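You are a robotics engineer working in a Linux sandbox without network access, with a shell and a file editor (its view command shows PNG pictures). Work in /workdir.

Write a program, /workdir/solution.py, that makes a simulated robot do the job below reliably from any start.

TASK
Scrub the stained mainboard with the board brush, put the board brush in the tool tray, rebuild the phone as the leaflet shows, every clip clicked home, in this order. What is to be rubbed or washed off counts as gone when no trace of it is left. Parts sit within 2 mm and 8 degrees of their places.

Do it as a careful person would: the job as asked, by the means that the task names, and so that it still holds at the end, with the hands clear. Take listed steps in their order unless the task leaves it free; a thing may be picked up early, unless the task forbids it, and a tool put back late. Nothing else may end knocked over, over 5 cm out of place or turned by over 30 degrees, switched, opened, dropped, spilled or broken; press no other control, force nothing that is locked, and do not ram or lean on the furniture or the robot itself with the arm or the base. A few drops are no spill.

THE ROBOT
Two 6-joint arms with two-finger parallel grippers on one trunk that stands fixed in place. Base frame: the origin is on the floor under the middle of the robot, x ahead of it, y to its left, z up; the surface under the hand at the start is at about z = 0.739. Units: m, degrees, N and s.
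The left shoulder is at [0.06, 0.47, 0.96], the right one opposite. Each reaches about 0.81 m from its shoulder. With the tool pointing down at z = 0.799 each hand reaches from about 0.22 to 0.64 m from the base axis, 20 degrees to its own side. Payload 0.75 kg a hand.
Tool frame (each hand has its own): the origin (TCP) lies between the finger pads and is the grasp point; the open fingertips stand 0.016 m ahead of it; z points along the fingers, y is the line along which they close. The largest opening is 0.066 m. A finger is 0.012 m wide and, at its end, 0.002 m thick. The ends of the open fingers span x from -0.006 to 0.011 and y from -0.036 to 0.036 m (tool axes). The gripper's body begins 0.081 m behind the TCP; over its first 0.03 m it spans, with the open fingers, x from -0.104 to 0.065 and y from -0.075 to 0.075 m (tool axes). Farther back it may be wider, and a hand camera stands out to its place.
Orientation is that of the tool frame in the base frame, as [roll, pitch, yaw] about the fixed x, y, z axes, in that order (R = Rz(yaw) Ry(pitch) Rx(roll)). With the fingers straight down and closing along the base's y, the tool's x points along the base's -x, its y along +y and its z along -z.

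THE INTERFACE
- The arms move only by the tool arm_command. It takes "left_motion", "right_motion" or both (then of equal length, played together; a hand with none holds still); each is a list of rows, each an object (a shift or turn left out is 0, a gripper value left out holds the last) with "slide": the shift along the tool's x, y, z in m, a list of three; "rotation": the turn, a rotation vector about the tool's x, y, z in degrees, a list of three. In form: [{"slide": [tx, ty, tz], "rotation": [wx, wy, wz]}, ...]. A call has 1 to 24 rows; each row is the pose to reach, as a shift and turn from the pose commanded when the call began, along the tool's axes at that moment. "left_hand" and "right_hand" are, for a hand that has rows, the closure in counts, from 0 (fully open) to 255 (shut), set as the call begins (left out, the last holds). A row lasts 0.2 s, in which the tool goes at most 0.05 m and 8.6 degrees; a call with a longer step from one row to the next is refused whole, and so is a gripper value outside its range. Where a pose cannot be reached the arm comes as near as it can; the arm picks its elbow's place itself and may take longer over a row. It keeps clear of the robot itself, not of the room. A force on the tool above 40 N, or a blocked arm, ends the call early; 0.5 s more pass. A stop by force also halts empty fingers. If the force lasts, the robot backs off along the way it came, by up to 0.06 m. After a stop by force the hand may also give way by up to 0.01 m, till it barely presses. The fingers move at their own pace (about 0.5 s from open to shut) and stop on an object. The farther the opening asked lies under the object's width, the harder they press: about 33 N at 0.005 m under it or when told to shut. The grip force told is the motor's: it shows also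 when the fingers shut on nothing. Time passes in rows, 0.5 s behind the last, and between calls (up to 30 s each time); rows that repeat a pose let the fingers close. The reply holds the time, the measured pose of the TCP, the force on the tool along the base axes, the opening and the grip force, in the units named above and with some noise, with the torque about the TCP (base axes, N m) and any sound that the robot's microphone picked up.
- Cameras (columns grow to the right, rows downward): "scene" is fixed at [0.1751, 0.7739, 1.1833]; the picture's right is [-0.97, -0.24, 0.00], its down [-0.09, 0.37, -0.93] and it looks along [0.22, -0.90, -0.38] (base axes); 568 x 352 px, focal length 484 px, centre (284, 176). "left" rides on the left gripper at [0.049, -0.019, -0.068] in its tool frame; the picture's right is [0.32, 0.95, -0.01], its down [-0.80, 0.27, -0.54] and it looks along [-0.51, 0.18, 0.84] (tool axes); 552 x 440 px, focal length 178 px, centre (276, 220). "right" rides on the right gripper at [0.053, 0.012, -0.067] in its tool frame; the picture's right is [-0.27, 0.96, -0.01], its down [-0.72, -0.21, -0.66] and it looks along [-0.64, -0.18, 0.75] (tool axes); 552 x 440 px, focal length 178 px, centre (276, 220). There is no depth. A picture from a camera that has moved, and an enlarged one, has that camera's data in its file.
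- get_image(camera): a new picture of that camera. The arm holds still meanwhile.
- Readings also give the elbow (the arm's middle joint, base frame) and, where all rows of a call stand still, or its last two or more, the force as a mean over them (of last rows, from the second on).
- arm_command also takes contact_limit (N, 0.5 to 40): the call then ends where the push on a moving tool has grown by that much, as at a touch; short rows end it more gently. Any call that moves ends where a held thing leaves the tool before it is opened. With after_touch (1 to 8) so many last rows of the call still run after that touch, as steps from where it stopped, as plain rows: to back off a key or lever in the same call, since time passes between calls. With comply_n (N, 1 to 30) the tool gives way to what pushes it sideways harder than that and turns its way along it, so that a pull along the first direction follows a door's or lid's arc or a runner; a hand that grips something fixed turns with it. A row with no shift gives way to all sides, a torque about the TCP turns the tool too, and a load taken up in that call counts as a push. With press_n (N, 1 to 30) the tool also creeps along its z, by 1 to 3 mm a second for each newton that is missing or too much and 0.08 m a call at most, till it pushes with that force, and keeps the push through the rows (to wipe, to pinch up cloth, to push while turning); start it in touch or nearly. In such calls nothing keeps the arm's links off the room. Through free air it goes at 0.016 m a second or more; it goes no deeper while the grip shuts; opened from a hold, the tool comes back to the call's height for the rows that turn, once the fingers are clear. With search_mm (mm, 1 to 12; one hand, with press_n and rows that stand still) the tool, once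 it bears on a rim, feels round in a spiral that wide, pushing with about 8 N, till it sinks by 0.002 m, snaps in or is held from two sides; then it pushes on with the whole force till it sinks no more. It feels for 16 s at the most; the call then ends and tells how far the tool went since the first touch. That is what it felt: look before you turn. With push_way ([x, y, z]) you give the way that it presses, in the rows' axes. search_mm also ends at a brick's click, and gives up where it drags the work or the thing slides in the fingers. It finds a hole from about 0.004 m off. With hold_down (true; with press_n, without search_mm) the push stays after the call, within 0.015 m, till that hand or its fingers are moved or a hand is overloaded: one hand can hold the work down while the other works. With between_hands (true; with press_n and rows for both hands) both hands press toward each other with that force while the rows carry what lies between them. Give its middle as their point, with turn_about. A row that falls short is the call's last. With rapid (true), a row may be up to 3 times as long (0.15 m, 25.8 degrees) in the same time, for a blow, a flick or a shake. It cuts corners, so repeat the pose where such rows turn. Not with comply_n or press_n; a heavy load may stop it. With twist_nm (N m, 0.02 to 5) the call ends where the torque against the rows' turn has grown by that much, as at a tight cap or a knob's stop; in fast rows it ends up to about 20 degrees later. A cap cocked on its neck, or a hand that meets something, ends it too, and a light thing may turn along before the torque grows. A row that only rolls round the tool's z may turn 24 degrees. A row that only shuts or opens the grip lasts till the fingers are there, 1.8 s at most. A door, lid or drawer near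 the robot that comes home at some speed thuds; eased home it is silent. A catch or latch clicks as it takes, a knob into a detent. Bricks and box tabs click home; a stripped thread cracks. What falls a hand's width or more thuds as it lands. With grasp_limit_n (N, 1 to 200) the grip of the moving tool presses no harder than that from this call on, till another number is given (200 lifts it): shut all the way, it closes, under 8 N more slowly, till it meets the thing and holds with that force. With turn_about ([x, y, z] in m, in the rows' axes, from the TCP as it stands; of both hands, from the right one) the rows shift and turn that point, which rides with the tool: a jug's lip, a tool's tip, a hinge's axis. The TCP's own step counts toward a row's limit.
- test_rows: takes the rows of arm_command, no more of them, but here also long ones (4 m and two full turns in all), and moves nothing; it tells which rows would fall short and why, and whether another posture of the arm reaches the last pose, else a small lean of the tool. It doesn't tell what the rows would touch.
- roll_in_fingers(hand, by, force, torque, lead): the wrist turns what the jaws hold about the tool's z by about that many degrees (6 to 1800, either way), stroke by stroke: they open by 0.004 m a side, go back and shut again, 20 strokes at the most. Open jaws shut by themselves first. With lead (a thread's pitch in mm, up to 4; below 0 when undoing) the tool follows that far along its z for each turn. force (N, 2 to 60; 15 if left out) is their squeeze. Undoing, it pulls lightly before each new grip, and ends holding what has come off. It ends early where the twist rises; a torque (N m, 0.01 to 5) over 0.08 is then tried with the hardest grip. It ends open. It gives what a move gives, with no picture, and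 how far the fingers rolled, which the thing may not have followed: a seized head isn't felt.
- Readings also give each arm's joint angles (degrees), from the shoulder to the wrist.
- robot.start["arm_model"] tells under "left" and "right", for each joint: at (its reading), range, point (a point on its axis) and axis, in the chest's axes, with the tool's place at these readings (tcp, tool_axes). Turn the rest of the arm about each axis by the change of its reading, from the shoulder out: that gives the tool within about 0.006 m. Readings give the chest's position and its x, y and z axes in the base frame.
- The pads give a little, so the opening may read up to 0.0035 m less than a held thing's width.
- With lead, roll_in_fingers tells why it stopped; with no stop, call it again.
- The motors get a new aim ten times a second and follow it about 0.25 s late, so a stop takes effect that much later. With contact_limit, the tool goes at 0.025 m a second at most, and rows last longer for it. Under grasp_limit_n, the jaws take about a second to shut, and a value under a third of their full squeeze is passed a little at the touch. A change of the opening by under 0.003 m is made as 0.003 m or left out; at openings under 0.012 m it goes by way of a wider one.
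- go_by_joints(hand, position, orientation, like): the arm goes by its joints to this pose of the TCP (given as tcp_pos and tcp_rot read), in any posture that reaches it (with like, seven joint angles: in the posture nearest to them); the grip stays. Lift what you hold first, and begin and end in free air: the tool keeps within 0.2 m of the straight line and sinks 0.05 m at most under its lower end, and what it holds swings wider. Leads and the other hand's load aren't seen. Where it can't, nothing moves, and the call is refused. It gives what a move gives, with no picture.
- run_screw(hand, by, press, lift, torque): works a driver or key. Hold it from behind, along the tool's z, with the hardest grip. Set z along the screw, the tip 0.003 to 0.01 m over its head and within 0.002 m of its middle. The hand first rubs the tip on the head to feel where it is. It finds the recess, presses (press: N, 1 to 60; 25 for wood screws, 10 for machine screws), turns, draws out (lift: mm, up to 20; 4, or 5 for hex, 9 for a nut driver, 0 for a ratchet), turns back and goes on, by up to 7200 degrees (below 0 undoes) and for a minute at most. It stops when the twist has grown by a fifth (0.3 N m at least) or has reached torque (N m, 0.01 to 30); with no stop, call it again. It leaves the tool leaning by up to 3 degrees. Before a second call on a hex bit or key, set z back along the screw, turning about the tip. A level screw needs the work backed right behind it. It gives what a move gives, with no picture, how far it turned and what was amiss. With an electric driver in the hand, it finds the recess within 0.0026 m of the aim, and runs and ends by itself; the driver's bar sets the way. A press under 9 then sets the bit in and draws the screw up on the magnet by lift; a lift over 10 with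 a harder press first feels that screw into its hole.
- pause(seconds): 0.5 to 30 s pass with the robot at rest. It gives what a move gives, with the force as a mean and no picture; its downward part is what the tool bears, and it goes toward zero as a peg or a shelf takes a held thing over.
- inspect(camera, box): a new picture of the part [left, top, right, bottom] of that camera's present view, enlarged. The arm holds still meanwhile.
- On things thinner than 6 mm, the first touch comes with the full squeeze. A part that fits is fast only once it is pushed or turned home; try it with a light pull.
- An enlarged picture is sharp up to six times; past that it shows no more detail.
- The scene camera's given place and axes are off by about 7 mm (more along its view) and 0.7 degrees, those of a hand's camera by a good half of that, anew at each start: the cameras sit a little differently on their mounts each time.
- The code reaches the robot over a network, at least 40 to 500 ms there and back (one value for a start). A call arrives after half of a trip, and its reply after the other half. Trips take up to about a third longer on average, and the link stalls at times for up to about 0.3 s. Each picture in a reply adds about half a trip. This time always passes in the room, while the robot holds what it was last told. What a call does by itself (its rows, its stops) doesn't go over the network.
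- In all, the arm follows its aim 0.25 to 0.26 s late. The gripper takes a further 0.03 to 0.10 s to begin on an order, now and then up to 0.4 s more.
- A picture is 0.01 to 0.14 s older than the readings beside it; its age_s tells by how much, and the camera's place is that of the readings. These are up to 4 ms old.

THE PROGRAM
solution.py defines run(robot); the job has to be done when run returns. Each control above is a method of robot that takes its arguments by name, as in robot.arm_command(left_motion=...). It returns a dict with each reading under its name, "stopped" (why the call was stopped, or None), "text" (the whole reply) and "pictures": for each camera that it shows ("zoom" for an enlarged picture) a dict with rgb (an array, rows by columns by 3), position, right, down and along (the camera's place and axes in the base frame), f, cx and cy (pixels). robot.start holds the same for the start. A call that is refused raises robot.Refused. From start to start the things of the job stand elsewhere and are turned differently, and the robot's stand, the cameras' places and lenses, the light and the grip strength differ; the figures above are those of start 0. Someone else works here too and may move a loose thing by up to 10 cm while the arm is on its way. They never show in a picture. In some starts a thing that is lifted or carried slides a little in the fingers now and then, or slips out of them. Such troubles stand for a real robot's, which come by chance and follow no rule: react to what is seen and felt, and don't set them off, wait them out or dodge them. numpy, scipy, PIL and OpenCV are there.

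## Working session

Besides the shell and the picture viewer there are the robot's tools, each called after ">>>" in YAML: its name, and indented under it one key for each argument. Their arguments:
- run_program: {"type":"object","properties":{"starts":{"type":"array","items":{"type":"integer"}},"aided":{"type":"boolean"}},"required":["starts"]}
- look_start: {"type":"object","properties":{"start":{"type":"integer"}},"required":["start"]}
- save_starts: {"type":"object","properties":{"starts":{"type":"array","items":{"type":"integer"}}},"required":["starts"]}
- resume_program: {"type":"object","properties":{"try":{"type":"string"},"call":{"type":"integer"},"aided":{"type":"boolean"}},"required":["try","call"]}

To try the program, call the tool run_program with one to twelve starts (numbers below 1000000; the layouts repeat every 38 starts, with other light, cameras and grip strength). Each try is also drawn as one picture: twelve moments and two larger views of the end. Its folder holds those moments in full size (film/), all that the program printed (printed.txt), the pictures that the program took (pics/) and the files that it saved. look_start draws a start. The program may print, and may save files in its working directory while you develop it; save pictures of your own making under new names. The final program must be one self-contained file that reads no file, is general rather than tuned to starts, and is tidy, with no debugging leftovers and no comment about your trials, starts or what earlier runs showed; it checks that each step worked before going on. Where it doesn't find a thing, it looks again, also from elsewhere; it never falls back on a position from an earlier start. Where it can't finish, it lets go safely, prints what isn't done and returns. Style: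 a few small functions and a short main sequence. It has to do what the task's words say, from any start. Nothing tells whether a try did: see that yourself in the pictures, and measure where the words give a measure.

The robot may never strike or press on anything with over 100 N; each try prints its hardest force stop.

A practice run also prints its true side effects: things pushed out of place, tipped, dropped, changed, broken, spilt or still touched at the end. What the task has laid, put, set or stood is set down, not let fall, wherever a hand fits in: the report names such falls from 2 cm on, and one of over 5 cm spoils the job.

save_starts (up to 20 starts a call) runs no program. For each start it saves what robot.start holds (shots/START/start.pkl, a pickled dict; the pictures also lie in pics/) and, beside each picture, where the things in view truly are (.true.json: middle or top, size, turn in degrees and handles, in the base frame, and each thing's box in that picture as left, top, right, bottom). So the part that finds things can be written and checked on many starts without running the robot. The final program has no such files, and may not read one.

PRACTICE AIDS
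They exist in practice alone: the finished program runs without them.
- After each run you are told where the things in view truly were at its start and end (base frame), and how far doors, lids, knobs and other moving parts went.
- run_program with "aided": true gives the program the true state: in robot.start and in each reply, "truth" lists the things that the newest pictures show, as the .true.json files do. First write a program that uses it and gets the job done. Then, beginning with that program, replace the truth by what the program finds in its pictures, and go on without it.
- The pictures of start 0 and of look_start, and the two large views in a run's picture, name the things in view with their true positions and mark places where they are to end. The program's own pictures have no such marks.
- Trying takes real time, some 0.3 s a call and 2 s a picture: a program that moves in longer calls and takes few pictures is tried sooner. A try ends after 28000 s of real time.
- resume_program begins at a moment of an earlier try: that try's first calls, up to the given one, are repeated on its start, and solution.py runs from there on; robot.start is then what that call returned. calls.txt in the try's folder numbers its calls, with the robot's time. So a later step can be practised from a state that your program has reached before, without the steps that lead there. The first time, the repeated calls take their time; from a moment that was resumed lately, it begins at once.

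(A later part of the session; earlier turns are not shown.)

```bash
cd /workdir && cat runs/018*/log.txt
```

```text
[23] y0.02        dsd [0. 0. 0. 0. 0. 0.] j3 0.0 0.0 0.0 0.0 0.0 0.0 0.0 0.0 0.0 0.0 0.0 0.0 0.0 0.0 0.0 0.0 0.0 0.0 0.0 0.0
[44] y0.1         dsd [0.   0.08 0.3  0.   0.17 0.01] j3 0.0 0.0 0.0 0.0 0.0 0.0 0.0 0.0 0.0 -0.6 -0.7 -0.7 -0.7 -0.7 -0.7 -0.8 0.4 0.4 0.4 0.4
[65] y0.3         dsd [0.01 0.06 0.21 0.   0.16 0.01] j3 0.0 0.0 -0.1 -0.3 -0.3 -0.3 -0.3 -0.3 -0.3 -1.0 -1.0 -1.3 -0.9 -1.1 -1.1 -1.1 -1.2 -1.3 -1.1 -1.1
[86] y0.8         dsd [0.01 0.07 0.4  0.   0.25 0.  ] j3 0.0 0.0 -0.7 -0.0 -0.1 -0.3 -1.0 -0.9 -0.9 -0.9 -0.9 -0.9 -0.5 -0.5 -0.5 0.6 0.6 0.7 0.7 0.9
[107] y2           dsd [0.01 0.12 0.3  0.   0.22 0.05] j3 -0.4 -0.0 -0.1 0.3 1.1 1.0 0.9 0.6 0.0 -0.4 -0.4 -0.2 -0.2 -0.2 0.1 0.4 0.3 0.3 0.1 0.2
[128] y5           dsd [0.01 0.05 0.35 0.   0.22 0.03] j3 -0.0 -0.2 -0.6 -0.8 -0.8 -0.8 -0.9 -1.2 -0.9 -0.5 -0.5 -0.6 -0.2 -0.0 -0.1 -0.5 -0.4 0.5 -0.2 -0.2
[149] y0.1 run     dsd [0.01 0.05 0.34 0.   0.22 0.  ] j3 0.0 0.2 0.2 0.5 0.5 0.5 0.5 0.6 0.6 0.6 0.6 -0.7 -1.0 -0.5 -0.5 -0.5 -0.5 -0.5 -0.5 -0.5
[170] y0.3 run     dsd [0.   0.03 0.14 0.   0.11 0.  ] j3 0.0 0.0 -0.2 0.4 0.4 0.4 0.4 0.4 0.4 0.4 0.4 0.4 0.5 0.6 0.6 0.6 0.6 0.6 0.6 0.6
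[191] y0.8 run     dsd [0.05 0.07 0.41 0.01 0.22 0.05] j3 0.0 -0.5 -0.5 -0.6 -0.6 -0.6 -0.7 -1.0 -1.0 -1.0 -0.6 -1.7 -1.2 -1.3 -1.5 -1.7 -1.7 -0.6 -0.7 -0.9
[212] z0.1         dsd [0.02 0.06 0.27 0.   0.18 0.01] j3 -0.3 -0.4 -0.4 -0.4 -0.4 -0.4 -0.4 -0.4 -0.4 -0.4 -0.4 0.7 0.7 0.7 0.7 0.6 0.8 0.4 0.4 0.4
[233] z0.3         dsd [0.01 0.05 0.11 0.   0.11 0.  ] j3 -0.0 -0.0 0.2 0.3 0.3 0.3 0.3 0.3 0.3 0.3 0.3 0.3 0.4 0.4 0.4 0.4 -0.0 -0.0 -0.0 -0.0
[254] z0.8         dsd [0.01 0.06 0.29 0.   0.19 0.  ] j3 0.1 -0.0 -0.1 -0.1 0.1 0.2 0.2 0.2 -0.6 -0.2 -0.5 -0.3 -0.3 -0.2 -0.2 -0.2 -1.0 -1.0 -1.0 -1.0
[275] roll0.01     dsd [0.01 0.06 0.27 0.   0.21 0.  ] j3 0.0 0.0 1.1 1.2 1.2 1.5 1.5 1.3 1.3 1.3 1.3 1.3 1.3 1.3 1.4 1.4 1.4 1.1 1.1 1.1
[296] roll0.05     dsd [0.   0.04 0.08 0.   0.13 0.  ] j3 0.0 0.0 0.0 0.0 0.0 -0.1 -0.1 -0.1 -0.1 -0.1 -0.1 -0.1 -0.1 0.1 0.1 -0.2 -0.2 -0.2 -0.2 -0.2
[317] roll0.15     dsd [0.01 0.05 0.2  0.   0.2  0.  ] j3 0.0 0.0 0.5 0.7 0.7 0.7 0.7 0.7 0.7 -0.0 -0.0 -0.0 -0.0 -0.0 -0.0 -0.0 -0.0 -0.0 -0.1 -0.1
[338] roll0.3      dsd [0.01 0.07 0.33 0.02 0.29 0.  ] j3 -0.6 -1.3 -0.3 -0.9 -0.6 -0.6 -0.6 -0.6 -0.6 -0.6 -0.6 -0.6 -0.6 -0.6 -0.6 -0.6 -0.6 -0.6 -0.6 -0.6
[359] roll1        dsd [0.01 0.19 1.23 0.14 0.92 0.35] j3 0.1 0.1 -1.4 0.9 1.8 0.8 0.4 3.0 0.3 0.2 1.1 2.3 2.0 0.6 0.5 0.6 1.4 1.2 1.2 1.9
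[380] y.3 x5       dsd [0.01 0.07 0.49 0.   0.35 0.02] j3 -0.0 -0.1 -0.1 -0.0 -0.8 0.3 -0.2 -0.2 -0.4 -0.3 -0.4 -0.2 -0.8 -0.9 -0.3 -0.2 0.7 -0.0 -0.1 0.1
[401] y.05 x8      dsd [0.01 0.08 0.58 0.   0.39 0.  ] j3 0.0 -1.5 -1.3 -1.3 -0.9 -0.0 0.0 0.0 -0.7 -0.1 -0.9 -1.0 -1.0 -0.0 -0.2 -0.2 0.2 0.3 0.3 -0.3
[422] y2 contact   dsd [0.01 0.06 0.35 0.   0.26 0.  ] j3 -0.1 -0.3 -0.4 -0.6 -0.7 -0.7 -0.5 0.1 0.2 -0.3 0.6 0.7 0.3 -0.2 -0.2 -0.3 -0.2 0.1 0.1 -0.3
```

```bash
cd /workdir && ls && wc -l src/*.py x_common.py x3.py
```

```text
a3.py
a4.py
a5.py
b1.py
b10.py
b2.py
b3.py
b4.py
b5.py
b6.py
b7.py
b8.py
b9.py
d36.py
geo.py
kin.py
lg.py
lib0.py
lib1.py
m1.py
m2.py
mk.sh
mont.py
parts0.py
pg.py
pics
runs
shots
solution.py
src
start0
truth.py
v
x1.py
x2.py
x3.py
x_common.py
  116 src/a_math.py
  192 src/b_shapes.py
  268 src/c_vision.py
  167 src/e_arm.py
   72 src/z_debug.py
   58 x_common.py
   35 x3.py
  908 total
```

```bash
cd /workdir && cat src/a_math.py src/b_shapes.py
```

```text
import cv2
import numpy as np
from numpy.linalg import inv, norm
from scipy import fft
from scipy.ndimage import gaussian_filter1d
from scipy.spatial.transform import Rotation

# ---------------------------------------------------------------- geometry
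# Lengths are in mm, angles in degrees, poses are 4 x 4 matrices.

X, Y, Z = np.eye(3)


def pose(shift=(0, 0, 0), turn=(0, 0, 0)):
    """The pose with this origin and this rotation vector."""
    T = np.eye(4)
    T[:3, :3] = cv2.Rodrigues(np.radians(np.array(turn, float)))[0]
    T[:3, 3] = shift
    return T


def spin(turn):
    return pose(turn=turn)


def nudge(x):
    return pose(x[:3], x[3:6])


def as_vector(T):
    """Origin and rotation vector of a pose; the inverse of nudge."""
    R = T[:3, :3]
    w = np.array([R[2, 1] - R[1, 2], R[0, 2] - R[2, 0], R[1, 0] - R[0, 1]]) / 2
    if np.trace(R) < 0:
        return np.r_[T[:3, 3], Rotation.from_matrix(R).as_rotvec(degrees=True)]
    angle = np.arctan2(norm(w), (np.trace(R) - 1) / 2)
    return np.concatenate([T[:3, 3], np.degrees(w / np.sinc(angle / np.pi))])


def apply(T, points):
    return np.asarray(points) @ T[:3, :3].T + T[:3, 3]


def unit(v):
    return v / np.maximum(norm(v, axis=-1, keepdims=True), 1e-9)


def heading(v):
    return np.degrees(np.arctan2(v[1], v[0]))


def wrap(angle, period=360):
    return (angle + period / 2) % period - period / 2


def tilt(T):
    return np.degrees(np.arccos(np.clip(T[2, 2], -1, 1)))


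def level(T):
    """The same pose with its z upright."""
    return pose(T[:3, 3], heading(T[:, 0]) * Z)


def between(A, B, t):
    """The pose at the fraction t of the straight way from A to B."""
    return A @ nudge(t * as_vector(inv(A) @ B))


def adjoint(T):
    """Turns a small motion in the axes of T into the same motion in the outer axes."""
    A = np.zeros((6, 6))
    A[:3, :3] = A[3:, 3:] = T[:3, :3]
    A[:3, 3:] = np.radians(np.cross(T[:3, 3], T[:3, :3].T).T)
    return A


# -------------------------------------------------------------- kinematics

SHOULDER = {"left": np.array([60., 470, 960]), "right": np.array([60., -470, 960])}
MIRROR = {"left": np.array([-1, 1, 1, -1, 1, -1]), "right": np.ones(6)}
AXES = np.array([Z, Y, Y, X, Y, X])
HAND_LENGTH = 199.8
LINKS = [pose(), pose([60, 0, 300], -90 * Y), pose(300 * X), pose(), pose(), pose(HAND_LENGTH * X, 90 * Y)]


def chain(side, q):
    """The frames of the six joints and of the tool."""
    frames = [pose(SHOULDER[side])]
    for angle, axis, link in zip(q * MIRROR[side], AXES, LINKS):
        frames.append(frames[-1] @ spin(angle * axis) @ link)
    return frames


def forward(side, q):
    return chain(side, q)[-1]


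def jacobian(side, q):
    """The tool's motion, in its own axes, for one degree of each joint."""
    frames = np.array(chain(side, q))
    frames = inv(frames[-1]) @ frames[:-1]
    axes = np.einsum("jab,jb->ja", frames[:, :3, :3], AXES * MIRROR[side][:, None])
    return np.c_[np.radians(np.cross(frames[:, :3, 3], axes)), axes].T


def inverse(side, T):
    """The joint angles for a tool pose, with the elbow up and the wrist bent down."""
    upper, crook = np.hypot(300, 60), np.arctan2(60, 300)
    wrist = T[:3, 3] - HAND_LENGTH * T[:3, 2] - SHOULDER[side]
    span = norm(wrist)
    lift = np.arccos(wrist[2] / span) - np.arccos(min(1, (span ** 2 + 60 ** 2) / (2 * upper * span))) - crook
    elbow = np.arccos(np.clip((span ** 2 - upper ** 2 - 300 ** 2) / (600 * upper), -1, 1)) + crook
    R = inv(spin(heading(wrist) * Z) @ spin((np.degrees(lift + elbow) - 90) * Y)) @ T @ spin(-90 * Y)
    bends = np.arctan2(R[1, 0], -R[2, 0]), np.arccos(np.clip(R[0, 0], -1, 1)), np.arctan2(R[0, 1], R[0, 2])
    return np.r_[heading(wrist), np.degrees([lift, elbow, *bends])] * MIRROR[side]


# ------------------------------------------------------------------ shapes
# A thing is a list of prisms: (outline, or outline and holes; foot; top; colour).
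# A foot of None is a flat face, a colour of None is shiny metal.

def rect(x0, x1, y0, y1, radius=0):
    if not radius:
        return np.array([[x1, y1], [x0, y1], [x0, y0], [x1, y0]], float)
    a = np.radians(np.arange(4)[:, None] * 90 + np.linspace(0, 90, 5))
    centres = rect(x0 + radius, x1 - radius, y0 + radius, y1 - radius)
    return (centres[:, None] + radius * np.stack([np.cos(a), np.sin(a)], -1)).reshape(-1, 2)


def box(length, width, x=0, y=0, radius=0):
    return rect(x - length / 2, x + length / 2, y - width / 2, y + width / 2, radius)


def disc(diameter, x=0, y=0):
    a = np.arange(32) * np.pi / 16
    return np.stack([x + diameter / 2 * np.cos(a), y + diameter / 2 * np.sin(a)], -1)


def polygon(*numbers):
    return np.array(numbers, float).reshape(-1, 2)


def rings(outline):
    return outline if isinstance(outline, list) else [outline]


def shifted(prisms, by):
    return [([ring + by[:2] for ring in rings(outline)], None if foot is None else foot + by[2], top + by[2], colour)
            for outline, foot, top, colour in prisms]


class Shape:
    """Points along the edges of some prisms, and a height map that tells which of them an eye sees."""
    CELL = 0.07

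    def __init__(self, prisms):
        self.prisms = prisms = sorted(prisms, key=lambda prism: prism[2])
        extent = np.ptp(np.concatenate([rings(prism[0])[0] for prism in prisms]), axis=0).max()
        self.step = np.clip(extent / 60, 0.5, 1.5)
        points, ways = [], []
        for outline, foot, top, _ in prisms:
            for ring in rings(outline):
                sides = np.roll(ring, -1, 0) - ring
                ends = np.cumsum(norm(sides, axis=1))
                along = np.arange(self.step / 2, ends[-1], self.step)
                i = np.searchsorted(ends, along)
                flat = ring[i] + sides[i] + unit(sides[i]) * (along - ends[i])[:, None]
                for z in [top] if foot is None else [top, foot]:
                    points.append(np.c_[flat, np.full(len(i), z)])
                    ways.append(np.c_[unit(sides[i]), np.zeros(len(i))])
        self.points, self.ways = np.concatenate(points), np.concatenate(ways)
        self.low, self.high = self.points.min(0), self.points.max(0)
        self.labels = np.zeros(self.cell(self.high + 1).astype(int)[::-1], np.uint8)
        for label, prism in enumerate(prisms, 1):
            cv2.fillPoly(self.labels, [np.int32(self.cell(ring) * 16) for ring in rings(prism[0])], label, shift=4)
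        self.tops = np.array([-1e3] + [prism[2] for prism in prisms])
        self.colours = np.log(12 + np.array([np.full(3, np.nan if c is None else c, float)
                                             for c in [None] + [prism[3] for prism in prisms]]))
        self.face = np.median(self.tops[self.labels[::4, ::4][self.labels[::4, ::4] > 0]])
        self.radius = norm(self.points[:, :2], axis=1).max()

    def drawing(self, cell, background):
        """Its colours and its area from above, with its origin in the middle."""
        n = int(self.radius / cell) + 4
        steps = (np.arange(-4 * n, 4 * n) + 0.5) * cell / 4
        palette = np.c_[np.exp(self.colours), np.ones(len(self.colours))]
        palette[np.isnan(palette[:, 0]), :3] = 0.8 * background
        palette[0, :3], palette[0, 3] = background, 0
        fine = np.float32(palette)[self.label(np.stack(np.meshgrid(steps, steps), -1))]
        return cv2.resize(fine, (2 * n, 2 * n), interpolation=cv2.INTER_AREA)

    def cell(self, points):
        return (points[..., :2] - self.low[:2] + 1) / self.CELL

    def label(self, points):
        i = (self.cell(points) + 0.5).astype(int)
        rows, columns = self.labels.shape
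        return self.labels[i[..., 1].clip(0, rows - 1), i[..., 0].clip(0, columns - 1)]

    def cast(self, eye, points):
        """For the rays through these points: the prism hit, whether on its side, and at what height."""
        z = np.unique(np.r_[np.arange(self.low[2], self.high[2], 0.25), self.tops[1:]])[::-1]
        labels = self.label(eye[:2] + (points - eye)[:, None, :2] * ((z - eye[2]) / (points[:, 2:] - eye[2]))[..., None])
        hit = self.tops[labels] >= z - 1e-6
        first = hit.argmax(1)
        label = np.where(hit.any(1), labels[np.arange(len(points)), first], 0)
        return label, self.tops[label] > z[first] + 1e-3, np.where(label > 0, z[first], -1e3)

    def edges(self, eye):
        """The edge points that the eye sees, their directions and the change of colour across them."""
        across = 0.17 * unit(np.cross(self.points - eye, self.ways))
        (a, side_a, z_a), (b, side_b, z_b) = self.cast(eye, self.points - across), self.cast(eye, self.points + across)
        z = self.points[:, 2]
        seen = (((a != b) | (side_a != side_b)) & ~(side_a & side_b)
                & (abs(np.maximum(z_a, z_b) - z) < 0.7) & (np.minimum(z_a, z_b) < z + 0.05))
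        return self.points[seen], self.ways[seen], (self.colours[b] - self.colours[a])[seen]


TIP = np.array([3.2, 0, 17.0])      # the middle of the shut fingers' end, in the tool's axes
BLADE_END = TIP + [[5, 1.6, 0], [5, 0, 0], [-5, 0, 0], [-5, 1.6, 0]]
BLADE_TAPER = np.array([[.202, .437, -1], [.123, .089, -1], [-.328, .086, -1], [-.25, .437, -1]])


class Fingers:
    """The outline of the two finger blades at one opening."""
    step = 1.0

    def __init__(self, opening):
        self.opening = opening

    def blades(self, length):
        corners = np.r_[BLADE_END, BLADE_END + length * BLADE_TAPER] + self.opening / 2 * Y
        return [corners, corners * [1, -1, 1]]

    def edges(self, eye):
        points, ways = [], []
        for corners in self.blades(16):
            for a, b in corners[[[0, 4], [0, 1], [1, 5], [1, 2], [2, 6]]]:
                side = (corners - eye) @ unit(np.cross(a - eye, b - a))
                if side.min() > -0.05 or side.max() < 0.05:
                    for along in np.arange(0.8, norm(b - a) - 0.6, self.step):
                        points.append(a + along * unit(b - a))
                        ways.append(-np.sign(side.sum()) * unit(b - a))
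        return np.array(points), np.array(ways), np.ones((len(points), 3))


# --------------------------------------------------------------- the phone
# Each part's axes are those of the phone once it is in: x from the cameras to the charging port.

BLACK, DARK, GREY, PLATE, WHITE = 25, 48, 130, 170, 230
TEAL, GREEN, BLUE = (35, 85, 105), (40, 110, 65), (55, 90, 170)
GOLD, ORANGE, COPPER = (190, 160, 60), (210, 125, 55), (170, 115, 55)
FLOOR = 3.4         # the inside of the frame, over the top of the jig
JIG, POST, TRAY = 20.0, 13.0, 4.0   # heights over the table

FRAME = (
    [(box(193.3, 109.3, radius=1), None, -0.1, 70), (box(147, 65, radius=3.5), None, FLOOR, GREY),
     ([box(152, 70, radius=6), box(147, 65, radius=3.5)], None, 8.8, DARK),
     (rect(-52, -32, -22, 6), None, FLOOR + .02, ORANGE),
     (rect(-20, 46, -19, -9), None, FLOOR + .02, WHITE), (rect(-20, 46, 17, 27), None, FLOOR + .02, WHITE)]
    + [prism for corner in rect(-1, 1, -1, 1) for prism in (
        (disc(5.9, 89, 47) * corner, None, 0.9, PLATE),
        (polygon(61, 36, 77, 36, 77, 20, 82, 20, 82, 41, 61, 41) * corner, -0.1, 6.5, COPPER))]
    + [([box(length + 2, width + 2, x, y), box(length, width, x, y)], FLOOR, FLOOR + 1.8, 35)
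       for length, width, x, y in ((14, 14, -63.5, 22), (12, 12, -48, 22), (9, 9, -67, 6.5),
                                   (8.5, 15, -67, -8), (11, 11, -67, -24))]
    + [(rect(*rib), FLOOR, FLOOR + 2.4, 35)
       for rib in ((-60.3, -59.3, -32.5, 12.8), (-25.55, -24.55, -25, 32.5), (51, 52, -25, 32.5),
                   (-25, 51, -25, -24), (52, 73.5, 3.5, 4.5))])


def camera(width, body, barrel, height, lens, colour):
    return [(box(width, width), 0, body, colour), (disc(barrel), body, height, DARK),
            (disc(lens), None, height + .02, BLACK)]


def capped(outline, height, colour, cap, cap_colour):
    return [(outline, 0, height, colour), (cap, None, height + .02, cap_colour)]


PRISMS = {
    "selfie camera": camera(7.9, 2.6, 5.8, 4.8, 3.7, DARK),
    "coin motor": capped(disc(9.8), 3.6, None, disc(7.5), BLUE),
    "earpiece": capped(box(7.4, 13.8, radius=.5), 3.5, DARK, box(4.4, 10), PLATE),
    "wide camera": camera(10.8, 4.4, 8.7, 6.2, 5.1, GOLD),
    "main camera": camera(12.8, 4.5, 10.2, 6.6, 6.2, None),
    "stained mainboard": [
        (polygon(3.65, 32, -10.3, 32, -10.3, 13.1, -29.15, 13.1, -29.15, -32, 29.15, -32, 29.15, -25, 3.65, -25),
         None, 1.6, TEAL),
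        (box(10.25, 14.6, -3.5, 22.05), 1.6, 2.8, PLATE), (box(12.7, 12.7, -19.45, -22), 1.6, 2.85, PLATE),
        (box(11.65, 3.9, -19.9, 8.9), 1.6, 2.6, GOLD), (box(5.2, 4.6, 24.85, -28.45), 1.6, 2.7, DARK)],
    "loudspeaker": capped(box(19.9, 26.4, radius=3), 4.4, DARK, box(12.95, 17.95), PLATE),
    "charging board": [
        (box(19.8, 34.7, radius=3), None, 1.6, GREEN), (box(4.9, 5.9, -5.5, 10.9), 1.6, 2.4, GOLD),
        (box(6.1, 4.5, -5.5, -13.7), 1.6, 2.55, DARK), (box(7.4, 8.7, 6.05, 10.5, 1), 1.6, 3.2, PLATE)],
    "flat battery": capped(box(73.8, 54.8, radius=.5), 4.4, DARK, rect(-36.9, -30.15, -27.4, 27.4), GOLD),
    "link ribbon": [(box(54.2, 6), None, 1.4, ORANGE)] + [(box(5.9, 6, x), 0, 1.5, None) for x in (-30.05, 30.05)],
    "board shield": [
        (polygon(16.1, 29.8, 2.5, 29.8, 2.5, 12.9, -16.1, 12.9, -16.1, -29.8, 16.1, -29.8), 0, 1.1, PLATE),
        ([disc(14, 6.2), disc(12.5, 6.2)], None, 1.25, DARK)]
    + [(box(2.2, .5, x, y), None, 1.25, DARK) for x, y in ((12.7, 26.9), (12.7, -26.9), (-12.7, -26.9), (-12.7, 9.95))],
    "fingerprint sensor": capped(disc(11.8), 1.7, None, disc(10.35), BLUE),
    "back cover": [([box(150.4, 69.2, radius=6), rect(-69.85, -41.2, 14.75, 28.65, 1), disc(12.9, -35.55)],
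                    None, 1.6, BLUE)],
    "camera bezel": [(box(33.9, 19, radius=4), 0, 1.65, DARK)]
    + [prism for x in (-7.95, 7.95) for prism in ((disc(11.1, x), None, 2, PLATE), (disc(8.35, x), None, 2.02, BLACK))],
}
```

```bash
cd /workdir && cat src/c_vision.py
```

```text
# ------------------------------------------------------------------ seeing

def camera_pose(picture):
    T = pose(np.array(picture["position"]) * 1000)
    T[:3, :3] = Rotation.from_matrix(np.stack([picture[axis] for axis in ("right", "down", "along")], 1)).as_matrix()
    return T


class View:
    """Pictures that one camera took without moving. Points are in the camera's axes."""

    def __init__(self):
        self.pictures, self.screens = [], []

    def add(self, picture):
        image = cv2.GaussianBlur(np.float32(picture["rgb"]), (0, 0), 0.7) + 12
        self.pictures.append((picture["f"], np.array([picture["cx"], picture["cy"]]) - 0.5, image))
        self.pictures.sort(key=lambda p: -p[0])

    def screen_off(self, bodies):
        """Leave out what lies behind these convex bodies."""
        self.screens = []
        for corners in bodies:
            corners = np.c_[corners[:, :2], corners[:, 2].clip(3)]
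            hull = corners[cv2.convexHull(np.float32(corners[:, :2] / corners[:, 2:]), returnPoints=False)[:, 0]]
            self.screens.append(unit(np.cross(np.roll(hull, -1, 0), hull)))

    def clear(self, points, margin=0.5):
        free = points[:, 2] > 10
        for normals in self.screens:
            free &= (points @ normals.T).max(1) > margin
        return free

    def sample(self, points):
        """The colours at rows of points, each row from the sharpest picture that holds it, and its focal length."""
        rays = points[..., :2] / np.maximum(points[..., 2:], 1)
        colours, focal = np.full(points.shape, 12, np.float32), np.zeros(len(points))
        for f, centre, image in self.pictures:
            pixels = np.float32(rays * f + centre)
            inside = (focal == 0) & ((pixels > 1) & (pixels < np.array(image.shape[1::-1]) - 2)).all((1, 2))
            if inside.any():
                colours[inside], focal[inside] = cv2.remap(image, pixels[inside], None, cv2.INTER_LINEAR), f
        return colours, focal


class Edges:
    """How well the pictures show each edge point of a shape, at steps across the edge."""

    def __init__(self, view, edges, T, reach, step):
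        points, ways, change = (part[view.clear(apply(T, edges[0]))] for part in edges)
        seen, along = apply(T, points), ways @ T[:3, :3].T
        across = unit(np.cross(seen, along))
        self.step, self.offsets = step, step * np.arange(-round(reach / step), round(reach / step) + 1)
        line = seen[:, None] + across[:, None] * self.offsets[:, None]
        colours, focal = view.sample(np.concatenate([line + s * along[:, None] for s in (-.3, 0, .3)], 1))
        ok = focal > 0
        colours = colours[ok].reshape(-1, 3, len(self.offsets), 3).mean(1)
        slope = 3 * gaussian_filter1d(colours, 1.2, axis=1, order=1, mode="nearest")
        self.pixel = seen[ok, 2] / focal[ok]
        contrast = slope / colours * np.maximum(1, self.pixel / step)[:, None, None]
        expected = np.nan_to_num(change[ok])[:, None]
        fitting = np.where(norm(expected, axis=2) > 0.5, (1.5 * (unit(contrast) * unit(expected)).sum(2) + .3).clip(0, 1), 1)
        power = (contrast ** 2).sum(2)
        self.score, self.strength = fitting * power / (power + 0.2 ** 2), fitting * norm(slope, axis=2)
        self.weight = np.where(norm(change[ok], axis=1) < 0.3, 0.3, 1)
        across = across[ok] @ T[:3, :3]
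        self.slopes = np.c_[across, np.radians(np.cross(points[ok], across))]

    def nearest(self, spread):
        """The offset of the likeliest edge at each point, and its score."""
        m, rows = self.strength, np.arange(len(self.strength))
        peak = np.pad((m[:, 1:-1] > m[:, :-2]) & (m[:, 1:-1] >= m[:, 2:]), ((0, 0), (1, 1)))
        merit = peak * self.score * np.sqrt(m) * np.exp(-0.5 * (self.offsets / spread) ** 2)
        k = merit.argmax(1).clip(1, len(self.offsets) - 2)
        a, b, c = m[rows, k - 1], m[rows, k], m[rows, k + 1]
        return (self.offsets[k] + self.step * (0.5 * (a - c) / (a - 2 * b + c - 1e-9)).clip(-1, 1),
                (peak * self.score)[rows, k])

    def best_move(self, covariance):
        """A random search, within the prior, for the small motion that puts most points on edges."""
        random, root = np.random.default_rng(0), np.linalg.cholesky(covariance)
        some = np.arange(0, len(self.score), len(self.score) // 300 + 1)
        slopes = self.slopes[some] @ root / self.step
        typical = np.sqrt((slopes ** 2).sum(1).mean())
        best = np.zeros((1, 6))
        for spread in (1.3, 0.6, 0.3, 0.15):
            score = gaussian_filter1d(self.score[some], max(0.5, typical * spread / 5), axis=1) * self.weight[some, None]
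            tries = np.r_[best, best[np.arange(1200) % len(best)] + spread * random.normal(size=(1200, 6))]
            k = (tries @ slopes.T + len(self.offsets) / 2).astype(int).clip(0, len(self.offsets) - 1)
            merit = score[np.arange(len(some)), k].mean(1) - 0.002 * (tries ** 2).sum(1)
            best = tries[np.argsort(-merit)[:12]]
        return root @ best[0]


def fit(view, shape, T, covariance, hint=None):
    """Match a shape near the pose T, or near a hinted pose that tells its bearing and turn.

    Gives the motion from T, its information matrix and the share of the edges that were found.
    """
    prior, move = inv(covariance), np.zeros(6)
    if hint is not None:
        ray, told = unit(inv(T)[:3, :3] @ hint[:3, 3]), np.diag([0, 0, 0, 0, 0, 0.1])
        told[:3, :3] = (np.eye(3) - np.outer(ray, ray)) / shape.step ** 2
        covariance = inv(prior + told)
        move = covariance @ told @ as_vector(inv(T) @ hint)
    start = T @ nudge(move)
    visible = shape.edges(inv(start)[:3, 3])
    edges = Edges(view, visible, start, 1, 1)
    if len(edges.pixel) < 12:
        return move, np.zeros((6, 6)), 0.0
    fine = max(0.12, np.percentile(edges.pixel, 25))
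    doubt = np.sqrt(np.einsum("na,ab,nb->n", edges.slopes, covariance, edges.slopes).mean())
    edges = Edges(view, visible, start, 3.5 * doubt + 3 * fine, max(fine, doubt / 12))
    move = as_vector(nudge(move) @ nudge(edges.best_move(covariance)))
    for reach in (max(6 * fine, doubt / 2), 5 * fine, 4 * fine, 3.5 * fine):
        edges = Edges(view, visible, T @ nudge(move), reach + fine, max(0.7 * fine, reach / 10))
        offset, score = edges.nearest(reach / 1.5)
        noise = np.hypot(0.07, 0.3 * edges.pixel) * np.sqrt(5 / shape.step)
        step = np.zeros(6)
        for _ in range(4):
            found = score / (1 + ((offset - edges.slopes @ step) / (reach / 2)) ** 2) ** 2
            weighted = edges.slopes.T * (found * edges.weight / noise ** 2)
            step = np.linalg.solve(weighted @ edges.slopes + prior, weighted @ offset - prior @ move)
        move = as_vector(nudge(move) @ nudge(step))
    return move, weighted @ edges.slopes, found @ edges.weight / max(edges.weight.sum(), 10)


def top_view(view, plane, half, cell):
    """A square of a plane as seen from straight above, and where the pictures show it."""
    steps = np.arange(-round(half / cell), round(half / cell)) * cell
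    steps = (steps[:, None] + cell * np.array([.25, .75])).ravel()
    points = np.float32(plane[:3, 3] + steps[:, None] * plane[:3, 0] + steps[:, None, None] * plane[:3, 1])
    rays = points[..., :2] / np.maximum(points[..., 2:], 1)
    image, shown = np.ones(points.shape, np.float32), np.zeros(points.shape[:2], bool)
    for f, centre, picture in view.pictures[::-1]:
        pixels = np.float32(rays * f + centre)
        inside = ((pixels > 1) & (pixels < np.array(picture.shape[1::-1]) - 2)).all(2)
        layer = cv2.remap(picture, pixels, None, cv2.INTER_LINEAR)
        if (inside & shown).any():
            layer *= image[inside & shown].mean(0) / layer[inside & shown].mean(0)
        image[inside], shown = layer[inside], shown | inside
    shown &= view.clear(points.reshape(-1, 3), 2).reshape(shown.shape)
    image, shown = (cv2.resize(np.float32(a), None, fx=.5, fy=.5, interpolation=cv2.INTER_AREA) for a in (image, shown))
    return image, cv2.erode(shown, np.ones((5, 5))) > 0.9


def features(image):
    """Per pixel: the direction of the edge there, and its signed steps in brightness and in two colour differences."""
    mix = np.float32([[.58, 1.4, -.8], [.58, 0, 1.6], [.58, -1.4, -.8]])
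    tone = np.log(cv2.GaussianBlur(image, (0, 0), 0.6)) @ mix
    gx, gy = cv2.Sobel(tone, -1, 1, 0) / 4, cv2.Sobel(tone, -1, 0, 1) / 4
    scale = 1 / np.sqrt((gx ** 2 + gy ** 2).sum(2, keepdims=True) + 0.3 ** 2)
    gx, gy = gx * scale, gy * scale
    return np.dstack([(gx ** 2 - gy ** 2).sum(2), 2 * (gx * gy).sum(2), gx, gy])


class Survey:
    """Searches a square of a plane for shapes that lie flat in it."""

    def __init__(self, view, plane, half, cell):
        self.plane, self.cell = plane, cell
        self.image, self.shown = top_view(view, plane, half, cell)
        self.size = cv2.getOptimalDFTSize(len(self.image))
        seen = features(self.image) * self.shown[..., None]
        self.spectra = [self.spectrum(a) for a in (seen, (seen ** 2).sum(2), np.float32(self.shown))]

    def spectrum(self, a):
        return fft.rfft2(a, (self.size, self.size), axes=(0, 1))

    def find(self, shape, yaws, count=1):
        """The best places of a shape, as (likeness, pose before the camera)."""
        drawing = shape.drawing(self.cell, np.median(self.image[self.shown], 0) if self.shown.any() else 1)
        n, best, turn = len(drawing), -1, 0
        span = len(self.image) - n + 1
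        for yaw in yaws:
            turned = cv2.warpAffine(drawing, cv2.getRotationMatrix2D(((n - 1) / 2,) * 2, -float(yaw), 1), (n, n),
                                    borderMode=cv2.BORDER_REPLICATE)
            model, area = features(turned[..., :3]), cv2.dilate(turned[..., 3], np.ones((7, 7)))
            power = (model ** 2).sum(2)
            products = [a * self.spectrum(b).conj() for a, b in zip(self.spectra, (model, area, power))]
            common, seen, shown = (fft.irfft2(p, (self.size, self.size))[:span, :span]
                                   for p in (products[0].sum(2), *products[1:]))
            likeness = 2 * common / (seen + np.maximum(shown, 0.7 * power.sum()))
            best, turn = np.maximum(best, likeness), np.where(likeness > best, yaw, turn)
        places = []
        for _ in range(count):
            row, column = np.unravel_index(best.argmax(), best.shape)
            x, y = (np.array([column, row]) + (1 - span) / 2) * self.cell
            places.append((best[row, column], self.plane @ pose([x, y, -shape.face], turn[row, column] * Z)))
            best = np.where(np.hypot(*(np.indices(best.shape).T - [row, column]).T) < n / 4, -1, best)
        return places


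class Thing:
    """Something whose pose is tracked: in the room, or in the tool's axes while a hand holds it."""

    def __init__(self, name, shape):
        self.name, self.shape, self.pose, self.hand, self.slot = name, shape, None, None, None


class Belief:
    """A Kalman filter over the arms' errors, the height of the table and the poses of things."""
    # per arm: six joint offsets, three sags, a shift of the shoulder and the camera's seat
    ARM_DOUBT = np.array([.7, 1.5, 2, 2.5, 2.5, 2, .7, 1.2, .4, 2, 2, 2, 2.5, 2.5, 4, .3, .3, .3])
    ARM_DRIFT = np.array([0, 0, 0, .04, .04, .04, 0, 0, 0, .25, .25, .25, 0, 0, 0, 0, 0, 0])
    READING = np.diag([.1, .1, .1, .04, .04, .04]) ** 2

    def __init__(self, table):
        self.state, self.covariance, self.things = np.array([table], float), np.array([[12.0 ** 2]]), []

    @property
    def table(self):
        return self.state[0]

    def reserve(self, doubt):
        slot = np.arange(len(self.state), len(self.state) + len(doubt))
        self.state, self.covariance = np.pad(self.state, (0, len(slot))), np.pad(self.covariance, (0, len(slot)))
        self.loosen(slot, doubt)
        return slot

    def loosen(self, slot, doubt):
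        self.covariance[slot, slot] += np.square(doubt)

    def put(self, thing, T, doubt, hand=None):
        """Start a thing afresh. In the room, the doubt of its height counts from the table."""
        if thing.slot is None:
            thing.slot = self.reserve(np.zeros(6))
            self.things.append(thing)
        thing.pose, thing.hand, P = T, hand, self.covariance
        P[thing.slot], P[:, thing.slot] = 0, 0
        if hand is None:
            P[thing.slot[:3]] = np.outer(T[2, :3], P[0])
            P[:, thing.slot[:3]] = np.outer(P[:, 0], T[2, :3])
        self.loosen(thing.slot, doubt)

    def expect(self, arm, thing):
        """The thing's pose before the arm's camera, how that depends on the state, and its covariance."""
        T = inv(arm.mount if thing.hand is arm else arm.eye) @ thing.pose
        H = np.zeros((6, len(self.state)))
        H[:, thing.slot], H[:, arm.slot[12:]] = np.eye(6), -adjoint(inv(T))
        noise = 1e-2 * self.READING
        if thing.hand is not arm:
            from_tool = adjoint(inv(arm.mount @ T))
            H[:, arm.slot[:12]] = -from_tool @ arm.sensitivity()
            noise = from_tool @ self.READING @ from_tool.T
        return T, H, H @ self.covariance @ H.T + noise

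    def observe(self, arm, view, thing, least=0.35, hint=None):
        """Match a thing in a view and learn from it if it is there. Gives the share of its edges found, or 0."""
        T, H, S = self.expect(arm, thing)
        move, information, quality = fit(view, thing.shape, T, S, hint)
        surprise = np.sqrt(move @ inv(S) @ move)
        DEBUG.fit(arm, view, thing, T, S, move, quality, surprise)
        if quality < least or surprise > 7:
            return 0
        self.update(H, S, move, information)
        return quality

    def update(self, H, S, move, information):
        PH = self.covariance @ H.T
        change = PH @ np.linalg.solve(S, move)
        self.covariance -= PH @ information @ inv(np.eye(6) + S @ information) @ PH.T
        self.covariance = (self.covariance + self.covariance.T) / 2
        self.state += change
        for thing in self.things:
            thing.pose = thing.pose @ nudge(change[thing.slot])
```

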